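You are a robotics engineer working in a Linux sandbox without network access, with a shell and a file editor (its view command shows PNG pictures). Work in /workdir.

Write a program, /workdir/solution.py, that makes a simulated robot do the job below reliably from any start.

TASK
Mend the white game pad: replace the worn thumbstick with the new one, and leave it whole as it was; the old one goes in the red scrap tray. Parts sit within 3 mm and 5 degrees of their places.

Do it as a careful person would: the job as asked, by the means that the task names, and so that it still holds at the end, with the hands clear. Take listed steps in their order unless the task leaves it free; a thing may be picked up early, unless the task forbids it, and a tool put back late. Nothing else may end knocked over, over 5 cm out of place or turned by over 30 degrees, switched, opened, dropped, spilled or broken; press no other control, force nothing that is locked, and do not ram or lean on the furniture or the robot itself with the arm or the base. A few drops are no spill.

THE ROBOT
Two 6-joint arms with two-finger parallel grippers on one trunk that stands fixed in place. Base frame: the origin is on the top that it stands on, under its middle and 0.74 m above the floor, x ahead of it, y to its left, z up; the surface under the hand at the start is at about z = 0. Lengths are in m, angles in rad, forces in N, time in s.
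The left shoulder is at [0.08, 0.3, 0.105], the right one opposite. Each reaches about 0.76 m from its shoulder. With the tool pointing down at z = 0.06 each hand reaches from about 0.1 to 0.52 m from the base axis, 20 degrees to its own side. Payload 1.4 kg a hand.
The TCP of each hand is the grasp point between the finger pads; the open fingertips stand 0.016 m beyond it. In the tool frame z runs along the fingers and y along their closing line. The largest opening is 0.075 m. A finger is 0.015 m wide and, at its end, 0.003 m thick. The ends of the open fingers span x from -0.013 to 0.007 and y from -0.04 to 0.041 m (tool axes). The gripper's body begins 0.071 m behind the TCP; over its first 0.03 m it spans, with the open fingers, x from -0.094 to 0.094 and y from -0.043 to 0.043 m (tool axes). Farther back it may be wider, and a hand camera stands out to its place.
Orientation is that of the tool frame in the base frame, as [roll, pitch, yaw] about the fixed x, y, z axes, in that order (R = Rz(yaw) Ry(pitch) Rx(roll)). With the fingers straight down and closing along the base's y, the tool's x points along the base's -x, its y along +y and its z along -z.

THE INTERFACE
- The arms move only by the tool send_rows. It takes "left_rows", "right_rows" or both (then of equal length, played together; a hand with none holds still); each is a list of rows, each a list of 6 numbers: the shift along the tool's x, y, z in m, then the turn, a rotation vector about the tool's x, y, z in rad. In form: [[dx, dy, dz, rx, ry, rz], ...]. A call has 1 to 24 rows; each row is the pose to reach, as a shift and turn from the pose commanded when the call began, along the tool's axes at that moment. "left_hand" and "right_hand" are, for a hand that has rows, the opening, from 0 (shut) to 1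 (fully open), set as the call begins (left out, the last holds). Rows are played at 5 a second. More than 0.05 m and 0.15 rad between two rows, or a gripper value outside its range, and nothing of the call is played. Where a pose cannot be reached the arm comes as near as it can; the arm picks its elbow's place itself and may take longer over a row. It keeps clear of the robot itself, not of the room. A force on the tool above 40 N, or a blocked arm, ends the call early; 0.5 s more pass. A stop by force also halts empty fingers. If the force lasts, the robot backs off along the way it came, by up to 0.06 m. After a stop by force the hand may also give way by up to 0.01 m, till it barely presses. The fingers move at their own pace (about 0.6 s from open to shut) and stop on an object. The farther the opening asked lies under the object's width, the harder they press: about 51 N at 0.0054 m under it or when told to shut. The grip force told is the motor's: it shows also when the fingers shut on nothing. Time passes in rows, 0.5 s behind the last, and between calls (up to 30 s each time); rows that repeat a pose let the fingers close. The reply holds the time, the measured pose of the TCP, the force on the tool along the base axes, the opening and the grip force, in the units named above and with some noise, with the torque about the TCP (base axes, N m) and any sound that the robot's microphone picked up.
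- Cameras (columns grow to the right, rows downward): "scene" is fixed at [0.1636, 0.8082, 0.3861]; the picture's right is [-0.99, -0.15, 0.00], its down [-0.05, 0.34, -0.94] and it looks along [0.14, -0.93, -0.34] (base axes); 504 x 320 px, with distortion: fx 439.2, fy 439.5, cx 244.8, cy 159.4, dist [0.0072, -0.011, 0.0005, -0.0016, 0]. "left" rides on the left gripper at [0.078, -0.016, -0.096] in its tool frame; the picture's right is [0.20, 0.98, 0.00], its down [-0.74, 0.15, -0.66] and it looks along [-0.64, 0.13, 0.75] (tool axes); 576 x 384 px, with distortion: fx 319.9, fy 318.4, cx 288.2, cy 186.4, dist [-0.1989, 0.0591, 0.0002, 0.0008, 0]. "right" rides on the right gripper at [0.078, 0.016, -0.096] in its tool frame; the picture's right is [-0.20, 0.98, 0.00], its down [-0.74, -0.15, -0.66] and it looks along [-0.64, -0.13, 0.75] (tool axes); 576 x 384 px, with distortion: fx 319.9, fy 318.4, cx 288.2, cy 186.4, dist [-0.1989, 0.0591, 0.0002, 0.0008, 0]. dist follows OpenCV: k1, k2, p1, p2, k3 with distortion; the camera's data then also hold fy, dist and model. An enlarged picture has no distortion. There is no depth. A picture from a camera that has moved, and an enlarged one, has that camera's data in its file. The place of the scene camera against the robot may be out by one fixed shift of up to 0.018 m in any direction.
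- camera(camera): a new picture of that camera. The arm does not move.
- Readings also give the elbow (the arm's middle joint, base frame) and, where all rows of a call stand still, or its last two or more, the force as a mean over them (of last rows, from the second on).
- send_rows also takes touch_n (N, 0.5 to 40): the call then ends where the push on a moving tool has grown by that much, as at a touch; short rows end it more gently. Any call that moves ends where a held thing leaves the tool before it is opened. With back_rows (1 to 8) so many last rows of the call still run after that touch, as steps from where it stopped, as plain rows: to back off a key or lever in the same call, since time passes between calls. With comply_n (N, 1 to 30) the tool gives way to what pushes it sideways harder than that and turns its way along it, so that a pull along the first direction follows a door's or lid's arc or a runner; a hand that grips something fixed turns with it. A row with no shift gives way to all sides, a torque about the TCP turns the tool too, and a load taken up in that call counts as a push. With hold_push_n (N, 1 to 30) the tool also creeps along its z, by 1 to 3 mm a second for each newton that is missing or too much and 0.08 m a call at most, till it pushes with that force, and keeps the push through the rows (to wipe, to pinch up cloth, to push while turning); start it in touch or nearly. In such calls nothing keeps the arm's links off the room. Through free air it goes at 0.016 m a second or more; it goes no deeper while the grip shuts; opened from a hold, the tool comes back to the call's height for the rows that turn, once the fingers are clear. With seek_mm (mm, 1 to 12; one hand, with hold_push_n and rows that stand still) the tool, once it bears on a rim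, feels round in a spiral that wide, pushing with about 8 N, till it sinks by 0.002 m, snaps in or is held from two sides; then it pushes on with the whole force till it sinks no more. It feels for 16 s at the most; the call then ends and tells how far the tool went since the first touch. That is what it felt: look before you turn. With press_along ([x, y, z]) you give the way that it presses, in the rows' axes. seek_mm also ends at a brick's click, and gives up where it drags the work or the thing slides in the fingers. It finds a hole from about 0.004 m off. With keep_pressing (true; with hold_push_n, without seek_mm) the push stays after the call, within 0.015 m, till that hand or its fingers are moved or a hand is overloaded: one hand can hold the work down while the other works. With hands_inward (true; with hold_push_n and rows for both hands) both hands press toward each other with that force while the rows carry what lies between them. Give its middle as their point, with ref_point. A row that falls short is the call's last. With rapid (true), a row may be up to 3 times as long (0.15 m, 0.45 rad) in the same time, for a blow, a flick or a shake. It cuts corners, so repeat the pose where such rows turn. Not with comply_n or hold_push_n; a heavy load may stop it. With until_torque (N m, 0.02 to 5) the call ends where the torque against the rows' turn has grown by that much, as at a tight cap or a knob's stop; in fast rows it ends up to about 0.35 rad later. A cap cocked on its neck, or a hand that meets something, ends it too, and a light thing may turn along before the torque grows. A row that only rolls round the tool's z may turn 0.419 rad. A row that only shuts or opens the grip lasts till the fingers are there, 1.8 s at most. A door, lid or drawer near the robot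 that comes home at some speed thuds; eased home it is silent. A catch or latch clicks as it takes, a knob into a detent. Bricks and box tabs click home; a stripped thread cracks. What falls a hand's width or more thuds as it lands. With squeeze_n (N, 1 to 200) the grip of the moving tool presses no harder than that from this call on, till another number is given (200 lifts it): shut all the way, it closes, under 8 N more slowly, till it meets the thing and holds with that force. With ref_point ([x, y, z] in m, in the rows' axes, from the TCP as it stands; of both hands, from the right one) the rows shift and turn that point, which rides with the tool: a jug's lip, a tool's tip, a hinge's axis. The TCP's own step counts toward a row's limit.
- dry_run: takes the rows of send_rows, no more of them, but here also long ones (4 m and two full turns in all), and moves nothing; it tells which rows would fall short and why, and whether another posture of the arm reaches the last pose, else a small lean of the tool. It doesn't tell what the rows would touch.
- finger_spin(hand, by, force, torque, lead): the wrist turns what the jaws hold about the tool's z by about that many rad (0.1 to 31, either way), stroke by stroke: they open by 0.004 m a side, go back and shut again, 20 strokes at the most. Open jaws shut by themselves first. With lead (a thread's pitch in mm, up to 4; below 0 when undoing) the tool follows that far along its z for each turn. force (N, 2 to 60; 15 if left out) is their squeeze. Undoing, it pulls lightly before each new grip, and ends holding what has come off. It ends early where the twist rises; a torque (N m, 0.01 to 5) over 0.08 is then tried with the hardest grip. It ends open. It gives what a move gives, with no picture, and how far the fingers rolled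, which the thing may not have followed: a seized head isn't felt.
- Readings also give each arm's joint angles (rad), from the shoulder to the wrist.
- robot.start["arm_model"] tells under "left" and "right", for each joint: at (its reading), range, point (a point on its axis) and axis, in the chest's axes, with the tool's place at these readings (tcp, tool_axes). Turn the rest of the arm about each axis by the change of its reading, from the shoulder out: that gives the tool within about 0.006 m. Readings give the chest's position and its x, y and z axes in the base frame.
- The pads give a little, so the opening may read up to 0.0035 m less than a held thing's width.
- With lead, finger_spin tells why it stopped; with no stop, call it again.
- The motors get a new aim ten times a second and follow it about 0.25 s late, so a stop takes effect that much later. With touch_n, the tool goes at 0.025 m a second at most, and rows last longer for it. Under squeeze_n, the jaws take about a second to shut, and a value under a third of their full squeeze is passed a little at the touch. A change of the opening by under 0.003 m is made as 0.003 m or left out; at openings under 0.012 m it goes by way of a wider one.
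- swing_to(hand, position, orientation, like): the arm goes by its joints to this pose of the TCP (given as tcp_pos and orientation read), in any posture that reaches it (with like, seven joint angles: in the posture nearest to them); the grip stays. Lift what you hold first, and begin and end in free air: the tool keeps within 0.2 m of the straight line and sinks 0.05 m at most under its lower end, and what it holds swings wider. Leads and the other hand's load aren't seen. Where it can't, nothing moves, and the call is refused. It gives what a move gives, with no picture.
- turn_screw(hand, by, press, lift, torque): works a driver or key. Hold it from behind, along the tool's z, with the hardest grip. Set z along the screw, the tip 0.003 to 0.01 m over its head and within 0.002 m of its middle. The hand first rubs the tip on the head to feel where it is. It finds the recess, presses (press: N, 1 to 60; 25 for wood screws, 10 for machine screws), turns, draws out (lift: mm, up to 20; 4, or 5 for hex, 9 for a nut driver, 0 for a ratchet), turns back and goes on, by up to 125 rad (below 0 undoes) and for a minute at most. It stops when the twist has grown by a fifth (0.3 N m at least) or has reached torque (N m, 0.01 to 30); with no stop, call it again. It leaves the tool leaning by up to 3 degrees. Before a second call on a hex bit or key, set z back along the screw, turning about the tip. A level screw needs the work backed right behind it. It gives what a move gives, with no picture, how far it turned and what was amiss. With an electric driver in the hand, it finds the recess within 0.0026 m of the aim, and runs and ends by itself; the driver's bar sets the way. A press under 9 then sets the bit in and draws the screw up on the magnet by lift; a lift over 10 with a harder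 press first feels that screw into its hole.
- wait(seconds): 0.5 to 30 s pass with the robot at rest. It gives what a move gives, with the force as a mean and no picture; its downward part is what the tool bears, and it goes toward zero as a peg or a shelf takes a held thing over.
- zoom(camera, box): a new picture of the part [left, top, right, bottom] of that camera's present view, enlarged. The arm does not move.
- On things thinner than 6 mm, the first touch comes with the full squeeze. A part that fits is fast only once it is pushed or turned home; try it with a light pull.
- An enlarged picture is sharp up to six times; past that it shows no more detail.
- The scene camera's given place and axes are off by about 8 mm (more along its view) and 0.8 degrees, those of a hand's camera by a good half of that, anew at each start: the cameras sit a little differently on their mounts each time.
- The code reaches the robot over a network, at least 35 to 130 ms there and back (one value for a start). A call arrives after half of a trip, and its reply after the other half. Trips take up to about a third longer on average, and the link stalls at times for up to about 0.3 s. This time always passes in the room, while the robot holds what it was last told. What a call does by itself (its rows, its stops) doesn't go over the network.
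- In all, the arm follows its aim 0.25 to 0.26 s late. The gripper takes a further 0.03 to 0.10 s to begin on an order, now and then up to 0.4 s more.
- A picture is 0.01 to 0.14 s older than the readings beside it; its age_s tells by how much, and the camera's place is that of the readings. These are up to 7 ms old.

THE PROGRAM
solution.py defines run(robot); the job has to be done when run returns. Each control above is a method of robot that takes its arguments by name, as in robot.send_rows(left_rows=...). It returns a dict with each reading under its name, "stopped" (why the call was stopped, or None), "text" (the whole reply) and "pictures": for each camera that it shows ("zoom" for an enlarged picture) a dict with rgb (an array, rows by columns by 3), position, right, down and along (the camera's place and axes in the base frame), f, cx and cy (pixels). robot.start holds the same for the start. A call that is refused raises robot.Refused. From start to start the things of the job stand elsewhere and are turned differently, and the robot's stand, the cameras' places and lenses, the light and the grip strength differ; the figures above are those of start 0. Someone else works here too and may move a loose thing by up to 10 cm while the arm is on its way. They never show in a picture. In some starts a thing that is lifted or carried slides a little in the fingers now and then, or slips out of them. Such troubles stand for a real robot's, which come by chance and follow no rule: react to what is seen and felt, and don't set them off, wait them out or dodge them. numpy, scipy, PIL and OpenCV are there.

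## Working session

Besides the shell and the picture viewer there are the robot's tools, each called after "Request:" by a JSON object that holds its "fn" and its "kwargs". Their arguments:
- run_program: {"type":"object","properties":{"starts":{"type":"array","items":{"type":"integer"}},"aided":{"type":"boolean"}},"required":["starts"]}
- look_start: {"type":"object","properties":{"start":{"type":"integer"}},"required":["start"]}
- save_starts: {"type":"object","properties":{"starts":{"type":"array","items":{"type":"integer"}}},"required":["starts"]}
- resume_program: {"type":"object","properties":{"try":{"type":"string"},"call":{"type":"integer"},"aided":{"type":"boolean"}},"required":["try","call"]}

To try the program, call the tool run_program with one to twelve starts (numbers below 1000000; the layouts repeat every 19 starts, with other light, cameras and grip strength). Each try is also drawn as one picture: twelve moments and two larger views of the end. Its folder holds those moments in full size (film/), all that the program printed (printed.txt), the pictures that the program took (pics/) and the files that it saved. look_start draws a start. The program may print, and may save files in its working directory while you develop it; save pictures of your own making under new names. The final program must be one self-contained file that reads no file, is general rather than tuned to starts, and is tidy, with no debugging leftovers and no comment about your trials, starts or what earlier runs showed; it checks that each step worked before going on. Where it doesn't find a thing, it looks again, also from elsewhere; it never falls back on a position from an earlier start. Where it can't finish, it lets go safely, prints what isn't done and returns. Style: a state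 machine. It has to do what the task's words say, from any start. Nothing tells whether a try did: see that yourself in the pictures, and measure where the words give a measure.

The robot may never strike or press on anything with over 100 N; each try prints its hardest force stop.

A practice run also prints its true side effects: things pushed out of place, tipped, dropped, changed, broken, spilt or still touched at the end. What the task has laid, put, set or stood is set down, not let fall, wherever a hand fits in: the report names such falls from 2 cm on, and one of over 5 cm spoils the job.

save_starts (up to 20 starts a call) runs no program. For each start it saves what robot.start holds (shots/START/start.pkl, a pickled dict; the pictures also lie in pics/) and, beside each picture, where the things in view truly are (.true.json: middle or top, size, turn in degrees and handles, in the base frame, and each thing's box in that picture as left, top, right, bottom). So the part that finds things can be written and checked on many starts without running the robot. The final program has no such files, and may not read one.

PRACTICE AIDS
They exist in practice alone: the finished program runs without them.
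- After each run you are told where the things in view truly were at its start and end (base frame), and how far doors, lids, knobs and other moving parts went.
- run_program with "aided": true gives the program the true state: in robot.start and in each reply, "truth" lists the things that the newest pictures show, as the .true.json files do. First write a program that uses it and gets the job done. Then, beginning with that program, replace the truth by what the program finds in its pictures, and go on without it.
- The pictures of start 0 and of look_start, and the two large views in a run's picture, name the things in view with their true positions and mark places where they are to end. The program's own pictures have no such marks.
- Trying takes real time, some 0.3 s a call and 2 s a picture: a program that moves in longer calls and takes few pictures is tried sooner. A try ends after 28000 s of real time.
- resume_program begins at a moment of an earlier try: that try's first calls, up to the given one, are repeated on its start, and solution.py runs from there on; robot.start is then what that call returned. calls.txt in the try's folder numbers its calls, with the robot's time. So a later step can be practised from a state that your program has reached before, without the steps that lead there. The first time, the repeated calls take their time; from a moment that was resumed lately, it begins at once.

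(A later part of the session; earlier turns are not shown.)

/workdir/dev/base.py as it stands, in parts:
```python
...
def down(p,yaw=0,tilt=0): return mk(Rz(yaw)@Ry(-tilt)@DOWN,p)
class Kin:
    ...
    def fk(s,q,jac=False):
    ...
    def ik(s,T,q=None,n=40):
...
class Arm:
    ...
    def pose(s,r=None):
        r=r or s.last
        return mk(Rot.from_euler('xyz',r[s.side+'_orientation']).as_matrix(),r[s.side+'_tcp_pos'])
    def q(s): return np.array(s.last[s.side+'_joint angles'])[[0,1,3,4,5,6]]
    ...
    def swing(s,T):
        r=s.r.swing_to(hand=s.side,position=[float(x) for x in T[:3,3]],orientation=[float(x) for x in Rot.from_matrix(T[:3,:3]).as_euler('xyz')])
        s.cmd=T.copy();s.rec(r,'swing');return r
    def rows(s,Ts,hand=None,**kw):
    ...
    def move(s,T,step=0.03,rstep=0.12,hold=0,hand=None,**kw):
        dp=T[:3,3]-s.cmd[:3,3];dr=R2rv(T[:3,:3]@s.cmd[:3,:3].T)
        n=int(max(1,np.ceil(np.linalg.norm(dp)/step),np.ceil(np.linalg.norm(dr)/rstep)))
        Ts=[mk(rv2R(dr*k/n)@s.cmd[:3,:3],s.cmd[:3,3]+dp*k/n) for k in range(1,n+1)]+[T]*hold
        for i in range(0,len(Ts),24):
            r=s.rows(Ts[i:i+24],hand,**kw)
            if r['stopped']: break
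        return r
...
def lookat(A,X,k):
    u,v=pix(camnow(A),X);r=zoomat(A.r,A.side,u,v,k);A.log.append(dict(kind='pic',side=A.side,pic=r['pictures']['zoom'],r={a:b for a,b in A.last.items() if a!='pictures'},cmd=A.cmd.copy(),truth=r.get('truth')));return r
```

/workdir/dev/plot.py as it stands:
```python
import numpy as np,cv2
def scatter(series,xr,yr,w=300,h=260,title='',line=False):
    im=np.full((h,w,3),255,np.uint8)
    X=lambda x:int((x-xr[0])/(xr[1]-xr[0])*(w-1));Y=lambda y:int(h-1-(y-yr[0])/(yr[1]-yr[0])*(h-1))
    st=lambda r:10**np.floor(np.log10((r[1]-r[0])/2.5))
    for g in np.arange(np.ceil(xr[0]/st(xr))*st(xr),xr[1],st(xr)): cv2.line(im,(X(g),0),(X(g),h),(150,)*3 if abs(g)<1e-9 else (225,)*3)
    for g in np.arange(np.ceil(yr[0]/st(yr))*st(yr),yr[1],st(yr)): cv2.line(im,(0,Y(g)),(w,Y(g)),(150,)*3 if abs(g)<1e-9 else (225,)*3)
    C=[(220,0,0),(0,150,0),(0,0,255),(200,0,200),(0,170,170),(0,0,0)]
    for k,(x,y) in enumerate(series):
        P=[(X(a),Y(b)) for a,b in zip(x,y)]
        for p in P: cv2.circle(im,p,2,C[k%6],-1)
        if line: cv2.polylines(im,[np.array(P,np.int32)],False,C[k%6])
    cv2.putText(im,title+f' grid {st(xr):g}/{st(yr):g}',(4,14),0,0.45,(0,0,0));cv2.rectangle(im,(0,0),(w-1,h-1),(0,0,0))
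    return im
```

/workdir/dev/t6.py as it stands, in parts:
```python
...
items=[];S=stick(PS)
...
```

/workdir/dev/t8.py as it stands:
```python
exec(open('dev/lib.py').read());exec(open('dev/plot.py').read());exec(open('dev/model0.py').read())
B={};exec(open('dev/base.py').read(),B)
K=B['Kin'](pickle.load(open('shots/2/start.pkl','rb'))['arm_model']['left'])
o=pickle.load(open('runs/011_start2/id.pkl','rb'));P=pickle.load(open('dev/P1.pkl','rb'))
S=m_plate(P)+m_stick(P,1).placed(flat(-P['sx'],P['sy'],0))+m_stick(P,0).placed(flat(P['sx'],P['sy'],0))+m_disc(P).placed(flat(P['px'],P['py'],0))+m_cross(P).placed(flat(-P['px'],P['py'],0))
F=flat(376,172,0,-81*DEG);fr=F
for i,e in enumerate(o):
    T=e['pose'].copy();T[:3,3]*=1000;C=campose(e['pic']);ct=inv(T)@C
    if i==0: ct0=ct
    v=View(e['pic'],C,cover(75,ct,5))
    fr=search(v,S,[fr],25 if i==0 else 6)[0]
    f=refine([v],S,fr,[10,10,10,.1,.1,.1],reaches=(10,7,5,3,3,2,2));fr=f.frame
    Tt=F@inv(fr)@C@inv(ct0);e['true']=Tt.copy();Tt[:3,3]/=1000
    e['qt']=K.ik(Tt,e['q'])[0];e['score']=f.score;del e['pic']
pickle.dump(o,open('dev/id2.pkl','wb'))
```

View /workdir/dev/m.png

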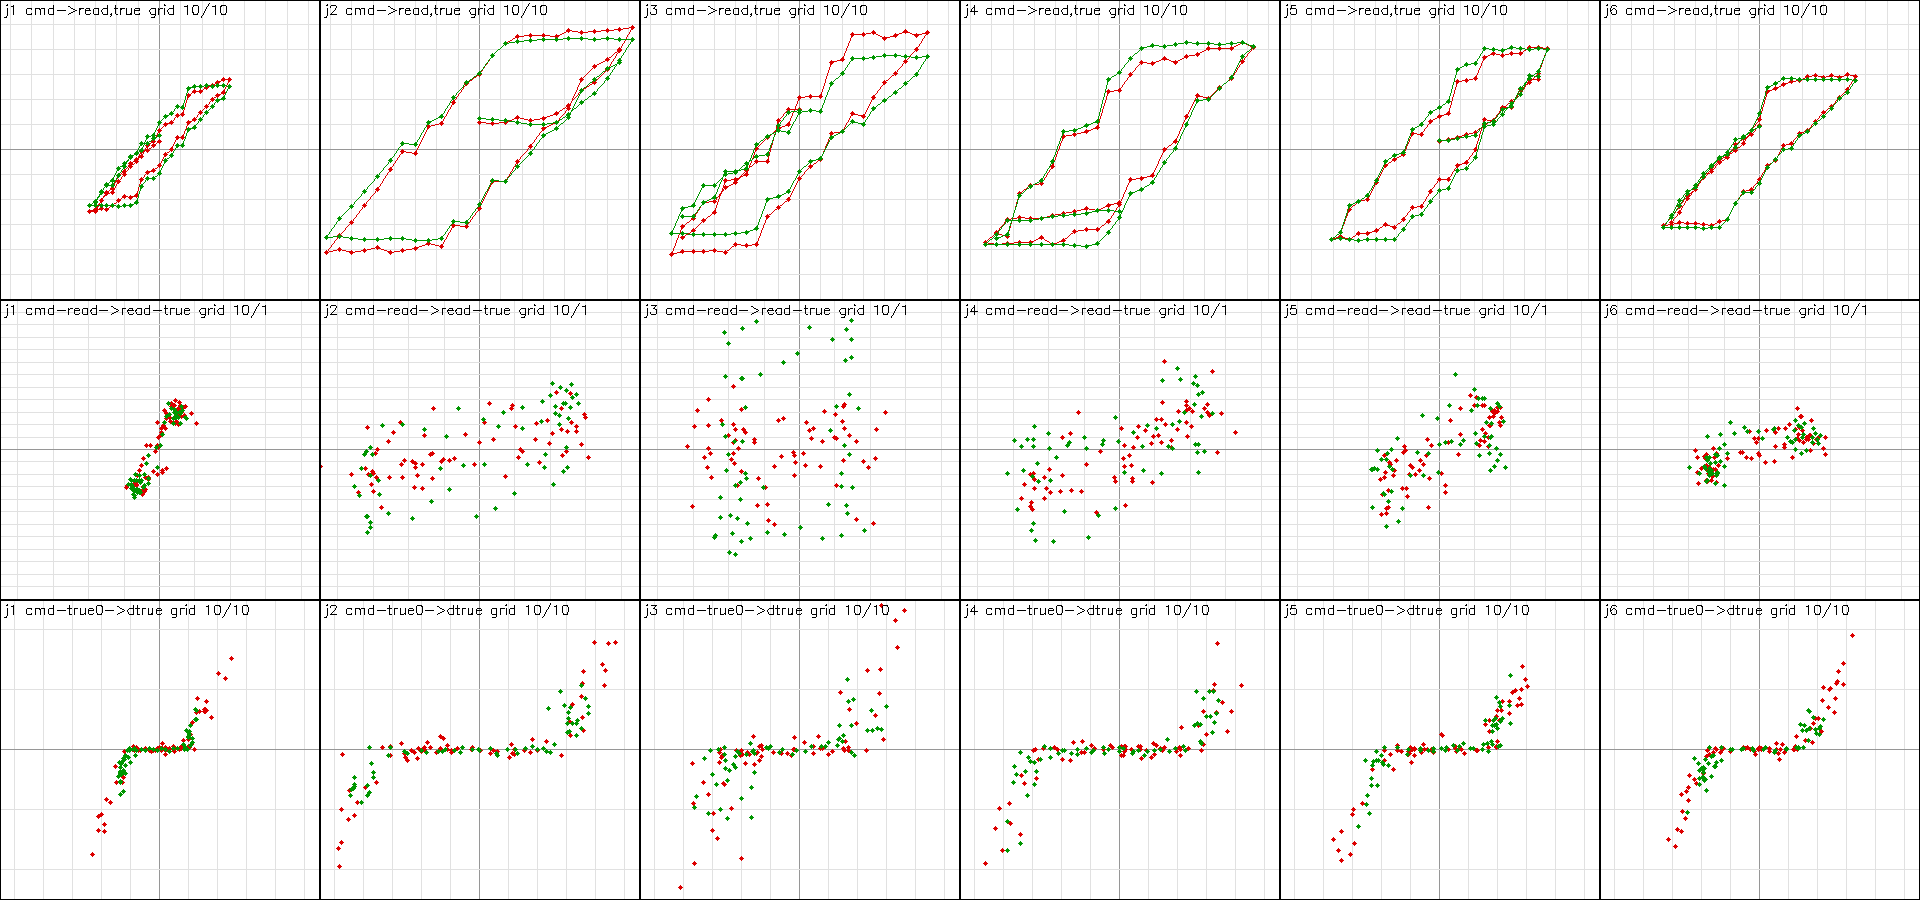

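```bash
cd /workdir && cat > dev/e6.py <<'E'
def run(robot):
    log=[];L=Arm(robot,'left',log)
    rng=np.random.default_rng(1)
    c=np.array([0.376,0.172,0.04])
    T=down([0.385,0.16,0.11],0.1)
    L.swing(T);L.move(T,hold=3)
    q0,_=L.kin.ik(T,L.q());out=[]
    db=np.array([11,30,20,27,20,16])/1000
    qm=lambda:L.kin.ik(L.pose(),L.q())[0]
    F=L.kin.fk
    def rec(mode,qc,qt):
        r=lookat(L,c,2)
        out.append(dict(mode=mode,qc=qc,qw=qt,q=qm(),qj=L.q(),F=L.F(),tq=L.last['left_torque'],pose=L.pose(),pic=r['pictures']['zoom']))
    rec(-1,q0,q0)
    s=np.array([1,1,-1,1,1,1])
    for mode in range(5):
        for i in range(14):
            qt=q0+(rng.uniform(-1,1,6)*0.004 if i>=6 else 0)
            back=qt-s*(db+0.015);end=qt+s*db
            if mode==0: Q=[back]*2+[end]*3
            if mode==1: Q=[back]*2+[qt+s*(db-0.015*(1-k/8)) for k in range(9)]+[end]
            if mode==2: Q=[qt+s*(-1)**k*(db+0.010-0.020*k/20) for k in range(21)]+[qt]*2;end=qt
            if mode==3: Q=[qt+s*(-1)**(k//2)*(db+0.010-0.016*(k//2)/10) for k in range(22)]+[qt]*2;end=qt
            if mode==4: Q=[back]*2+[qt+s*(db-0.015*(1-k/3)) for k in range(4)]+[end,qt,qt];end=qt
            L.rows([F(q) for q in Q]);rec(mode,end,qt)
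    pickle.dump(out,open('id.pkl','wb'))
E
cat dev/base.py dev/e6.py > solution.py
```

```text
(no output)
```

Request:
{"fn": "run_program", "kwargs": {"starts": [2], "aided": true}}

```text
start 2: the program ran to its end; ended at 251 s after 143 calls; force stops 0; side effects: none; picture: runs/012_start2/film.png
truly, at the start (base frame, m): game pad body middle [0.354, 0.169, 0.029], turned -81.0 degrees; thumbstick middle [0.225, -0.095, 0.027], turned -90.0 degrees; thumbstick middle [0.373, 0.146, 0.041], turned -81.0 degrees; stick bracket middle [0.374, 0.172, 0.029], turned -81.0 degrees; face plate middle [0.376, 0.172, 0.033], turned -81.0 degrees; direction cross middle [0.377, 0.224, 0.051], turned -81.0 degrees; button disc middle [0.393, 0.123, 0.052], turned -81.0 degrees; worn thumbstick middle [0.365, 0.197, 0.041], turned -81.0 degrees; red scrap tray middle [0.305, -0.19, 0.019], turned -90.0 degrees; beige work mat middle [0.305, 0.065, 0.003], turned -90.0 degrees; white usb plug middle [0.386, 0.55, 0.006], turned -180.0 degrees; white usb plug middle [0.424, 0.55, 0.006], turned 180.0 degrees; black video plug middle [0.349, 0.55, 0.006], turned 180.0 degrees; blue usb plug middle [0.461, 0.55, 0.006], turned -180.0 degrees; blue usb plug middle [0.499, 0.55, 0.006], turned 180.0 degrees; game pad leaflet middle [0.619, -0.033, 0.133], turned -83.0 degrees
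truly, at the end (base frame, m): game pad body middle [0.354, 0.169, 0.029], turned -81.0 degrees; thumbstick middle [0.225, -0.095, 0.027], turned -90.0 degrees; thumbstick middle [0.373, 0.146, 0.041], turned -81.0 degrees; stick bracket middle [0.374, 0.172, 0.029], turned -81.0 degrees; face plate middle [0.376, 0.172, 0.033], turned -81.0 degrees; direction cross middle [0.377, 0.224, 0.051], turned -81.0 degrees; button disc middle [0.393, 0.123, 0.052], turned -81.0 degrees; worn thumbstick middle [0.365, 0.197, 0.041], turned -81.0 degrees; beige work mat middle [0.305, 0.065, 0.003], turned -90.0 degrees; red scrap tray middle [0.305, -0.19, 0.019], turned -90.0 degrees; game pad leaflet middle [0.619, -0.033, 0.133], turned -83.0 degrees; white usb plug middle [0.386, 0.55, 0.006], turned -180.0 degrees; black video plug middle [0.349, 0.55, 0.006], turned 180.0 degrees; white usb plug middle [0.424, 0.55, 0.006], turned 180.0 degrees; blue usb plug middle [0.461, 0.55, 0.006], turned -180.0 degrees; blue usb plug middle [0.499, 0.55, 0.006], turned 180.0 degrees
```

```bash
cd /workdir && sed -i 's#runs/011_start2/id.pkl#'"'"'+sys.argv[1]+'"'"'#; s#dev/id2.pkl#dev/id3.pkl#' dev/t8.py && python3 dev/t8.py runs/012_start2/id.pkl && cat > dev/t11.py <<'E'
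import pickle,numpy as np
np.set_printoptions(precision=1,suppress=True,linewidth=200,sign=' ',floatmode='fixed')
o=pickle.load(open('dev/id3.pkl','rb'))
B={};exec(open('dev/base.py').read(),B);np.set_printoptions(precision=1,suppress=True,linewidth=200,sign=' ',floatmode='fixed')
K=B['Kin'](pickle.load(open('shots/2/start.pkl','rb'))['arm_model']['left'])
g=lambda k:np.array([e[k] for e in o])*1000
qw,q,qt,m=g('qw'),g('q'),g('qt'),g('mode')/1000
off=(qt-q).mean(0)
P=np.array([e['true'][:3,3]-K.fk(e['qw']+off/1000)[:3,3]*1000 for e in o])
for k in range(5):
    i=m==k
    print('mode',k,'true mean',(qt-qw-off)[i].mean(0),'sd',(qt-qw)[i][:6].std(0),(qt-qw)[i][6:].std(0),'read sd',(q-qw)[i].std(0),'read-true sd',(q-qt)[i].std(0),'pos',P[i].mean(0),P[i].std(0))
print(np.c_[m,qt-qw-off,q-qw][:31])
E
python3 dev/t11.py
```

```text
mode 0 true mean [ 4.5  5.9  1.2  0.1  4.6 -0.4] sd [ 1.3  3.4  3.5  2.1  0.7  0.9] [ 1.4  1.9  2.9  2.1  1.1  1.5] read sd [ 1.4  2.7  4.2  3.3  1.3  1.6] read-true sd [ 0.4  0.6  0.7  0.7  0.6  0.7] pos [-0.6 -0.6 -2.2] [ 0.4  0.5  0.6]
mode 1 true mean [ 1.9  5.1  1.2  1.4  2.9  1.7] sd [ 2.0  0.7  1.9  1.3  2.4  2.1] [ 1.5  1.4  1.7  2.0  2.6  1.2] read sd [ 1.9  1.4  2.1  2.1  2.6  1.7] read-true sd [ 0.3  0.9  1.3  1.1  0.4  0.6] pos [-0.6 -0.0 -1.9] [ 0.3  0.5  0.4]
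mode 2 true mean [ 3.6  4.1  2.3  1.7  5.0  1.6] sd [ 0.4  0.4  0.8  0.3  0.4  0.5] [ 1.2  2.0  2.1  1.6  1.1  1.6] read sd [ 1.4  2.1  2.4  2.3  1.1  1.4] read-true sd [ 0.8  1.1  1.9  1.3  0.7  0.6] pos [-1.0 -0.1 -1.9] [ 0.5  0.4  0.7]
mode 3 true mean [ 1.3  3.6  5.7 -0.4  1.9  0.6] sd [ 0.6  1.6  2.6  1.6  0.7  0.5] [ 1.0  1.9  3.3  1.8  1.0  1.8] read sd [ 1.3  1.5  3.4  2.2  1.1  1.5] read-true sd [ 0.9  0.7  1.1  1.3  0.7  0.6] pos [-1.2  0.3 -2.5] [ 0.4  0.4  0.8]
mode 4 true mean [ 1.7  5.3  1.6 -1.2  2.7 -0.2] sd [ 0.5  6.0  6.0  2.4  0.8  0.8] [ 2.0  2.6  3.9  2.1  2.4  1.5] read sd [ 1.4  4.3  5.2  2.5  2.3  1.6] read-true sd [ 0.9  0.8  1.3  1.2  0.8  0.7] pos [-0.1 -0.1 -2.2] [ 0.7  0.5  0.6]
[[ -1.0   6.9 -19.7  17.3  -4.5 -11.5 -19.9   3.2 -19.0  17.7  -6.3 -11.5 -18.2]
 [  0.0   2.2   9.6   0.2   0.6   4.9   1.1   4.7  10.0   0.3   3.3   7.4   2.3]
 [  0.0   5.1   1.4   6.6  -4.8   2.9   0.4   6.9   2.3   6.4  -2.2   4.2   0.5]
 [  0.0   5.2   6.5   3.8  -3.2   3.7   1.3   6.9   7.1   3.8  -0.9   4.6   2.5]
 [  0.0   5.0   7.7   1.1  -1.5   4.9  -0.4   7.2   7.1   2.4  -0.3   7.3   1.8]
 [  0.0   5.2  -0.1  10.8  -5.7   4.4   0.3   7.4   0.2  10.7  -3.6   6.0   2.0]
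 [  0.0   6.4   6.1   3.6  -2.0   4.6  -1.2   8.8   7.0   2.8   1.1   6.5  -0.6]
 [  0.0   5.5   8.4  -3.1   3.2   4.0  -1.3   7.7   8.5  -3.1   5.6   5.8  -1.0]
 [  0.0   5.8   9.3  -5.4   6.3   3.7  -2.5   7.9   9.5  -5.3   7.2   6.2  -1.2]
 [  0.0   2.9   5.1  -1.2   3.7   4.5   0.0   4.7   6.2  -2.7   7.1   4.9   1.7]
 [  0.0   4.7   3.3   4.8  -1.3   5.8   0.6   6.2   3.4   5.5   0.1   8.3   0.6]
 [  0.0   3.9   6.3   0.7   1.4   5.0  -2.6   5.2   7.9  -0.7   4.4   6.5  -2.3]
 [  0.0   1.3   6.6   0.0   0.7   5.8  -1.6   3.9   6.4   0.6   2.9   8.2   0.3]
 [  0.0   3.9   7.3  -2.7   2.5   3.8   1.7   6.5   8.0  -2.6   4.7   5.3   2.6]
 [  0.0   5.4   4.4  -2.4   1.0   7.0  -2.2   7.4   4.5  -2.1   3.2   8.6  -1.3]
 [  1.0  -1.1   4.7  -0.9   2.5  -1.1  -1.0   0.4   7.0  -2.7   5.5  -0.7  -0.1]
 [  1.0   4.7   6.0  -0.7   0.4   5.3   5.0   6.4   8.2  -3.5   5.4   6.8   6.0]
 [  1.0   3.3   5.9   1.3   2.0   3.9   4.4   5.3   6.9   0.6   5.3   5.5   4.9]
 [  1.0   2.5   4.1   5.0  -0.7   4.4   0.6   4.9   4.4   5.0   1.5   6.4   3.4]
 [  1.0   2.1   5.0   0.3   3.3   4.4   1.5   3.8   5.9   0.4   6.4   5.6   2.3]
 [  1.0  -0.5   4.6   1.0   0.7   0.1   1.5   1.1   3.5   2.6   1.3   1.5   1.7]
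 [  1.0   0.8   6.5   2.6  -1.5   2.2   1.3   2.8   8.2   1.4   0.4   4.0   2.1]
 [  1.0   1.6   6.8  -1.2   3.5   0.4   1.6   3.4   7.1  -0.3   4.4   2.1   2.7]
 [  1.0   2.3   1.9   4.5  -1.2   6.4   3.3   4.0   4.4   2.1   1.8   7.8   3.5]
 [  1.0   2.2   4.8   0.6   2.0   2.4   0.8   4.0   4.7   1.3   4.0   3.9   1.4]
 [  1.0   0.2   5.5   2.4   3.6   3.7   1.8   1.5   6.8   1.4   6.5   5.0   2.9]
 [  1.0   0.1   4.8   1.5   0.1  -2.0   1.5   2.6   5.5   1.8   1.3  -0.2   2.1]
 [  1.0   4.9   5.6   0.8   1.2   5.8   2.9   6.7   6.0   1.9   3.0   7.0   3.4]
 [  1.0   3.3   5.0  -0.1   3.6   4.2  -0.8   5.5   5.8  -0.7   6.6   6.1  -0.7]
 [  2.0   4.4   4.6   2.9   0.8   4.2   0.2   2.3   2.7   5.6  -3.2   3.7  -0.1]
 [  2.0   4.7   5.2   1.9   1.4   5.0   1.8   3.4   2.9   4.9  -2.7   3.7   1.0]]
```

```bash
cd /workdir && python3 - <<'E'
import pickle
print({k:round(float(v),2) for k,v in pickle.load(open('dev/P1.pkl','rb')).items()})
print({k:round(float(v),2) for k,v in pickle.load(open('dev/PF.pkl','rb')).items() if k[0]!='w'})
s=pickle.load(open('shots/0/start.pkl','rb'))
print({k:v for k,v in s['pictures']['left'].items() if k!='rgb'})
o=pickle.load(open('runs/012_start2/id.pkl','rb'))
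print({k:v for k,v in o[0]['pic'].items() if k!='rgb'})
E
python3 dev/t6.py | head -3
```

```text
{'pw': 131.1, 'pd': 57.12, 'pr': 4.8, 'pf': 2.46, 'hs': 10.66, 'sx': 26.0, 'sy': -7.46, 'px': 51.0, 'py': 8.6, 'rx': 11.03, 'ry': 15.68, 'rw': 9.16, 'rd': 4.26, 'rz': 46.36, 'cr': 8.42, 'cz0': 51.74, 'cz': 61.03, 'cf': 1.75, 't0': 4.43, 't1': 6.46, 'tz': 61.35, 'dr': 11.72, 'dz': 55.28, 'df': 1.67, 'br': 3.78, 'bo': 6.92, 'bz': 56.34, 'bf': 0.15, 'xs': 11.28, 'xw': 3.74, 'xz': 55.64, 'xf': 0.39, 'b1x': 67.91, 'b1y': 28.9, 'b2x': 86.15, 'b2y': -79.28, 'b3x': 50.16, 'b3y': -81.35, 'b4x': 35.78, 'b4y': -34.18, 'b1r': 12.24, 'b2r': 16.65, 'b3r': 16.05, 'b4r': 0.67, 'bz1': 20.0, 'bf1': 3.88, 'bf0': 1.55}
{'ax': 6.25, 'ay': 3.15, 'az': 14.5, 'bx': 6.28, 'by': 5.69, 'bz': 0.0, 'cx': 13.0, 'cy': 15.0, 'cz': -22.0, 'tx': 6.5, 'tz': 16.0, 'ty': 0.5, 'fx': -5.28, 'fz': 16.0, 'fy': -0.05, 'gx': -27.71, 'gz': -10.0, 'gy': 0.28, 'nx': 2.5, 'nz': 15.0, 'mx': 7.0, 'mz': -2.0, 'ny': 0.0, 'uy': 0.02}
{'position': array([0.3213, 0.2779, 0.211 ]), 'right': array([-0.2112,  0.9773, -0.0194]), 'down': array([0.7337, 0.1716, 0.6575]), 'along': array([ 0.6459,  0.1247, -0.7532]), 'f': 319.9, 'cx': 288.2, 'cy': 186.4, 'fy': 318.4, 'dist': array([-0.1989,  0.0591,  0.0002,  0.0008,  0.    ]), 'model': 'radial', 'age_s': 0.114}
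{'position': array([0.3044, 0.1375, 0.2087]), 'right': array([-0.2785,  0.9603, -0.0134]), 'down': array([0.7229, 0.2187, 0.6554]), 'along': array([ 0.6323,  0.1729, -0.7552]), 'f': 560.6, 'cx': 230.3, 'cy': 370.8, 'age_s': 0.103}
22
bh=10.39(0.03) sw=13.70(0.06) sh=4.35(0.03) sz=7.49(0.06) so=11.97(0.02) dr=7.45(0.01) dz=10.34(0.03) dh=1.62(1.43) nr=2.96(0.02) cr=8.44(0.01) cz0=32.27(0.07) cz=39.82(0.15) cf=0.10(0.21) t0=4.57(0.01) t1=6.37(0.01) cb=-0.02(0.05) medres 0.15721403453637917
0.69 [-12.673   2.712  -3.576   2.717   0.571   1.422] [0.042 0.046 0.165 0.06  0.061 0.185]
```

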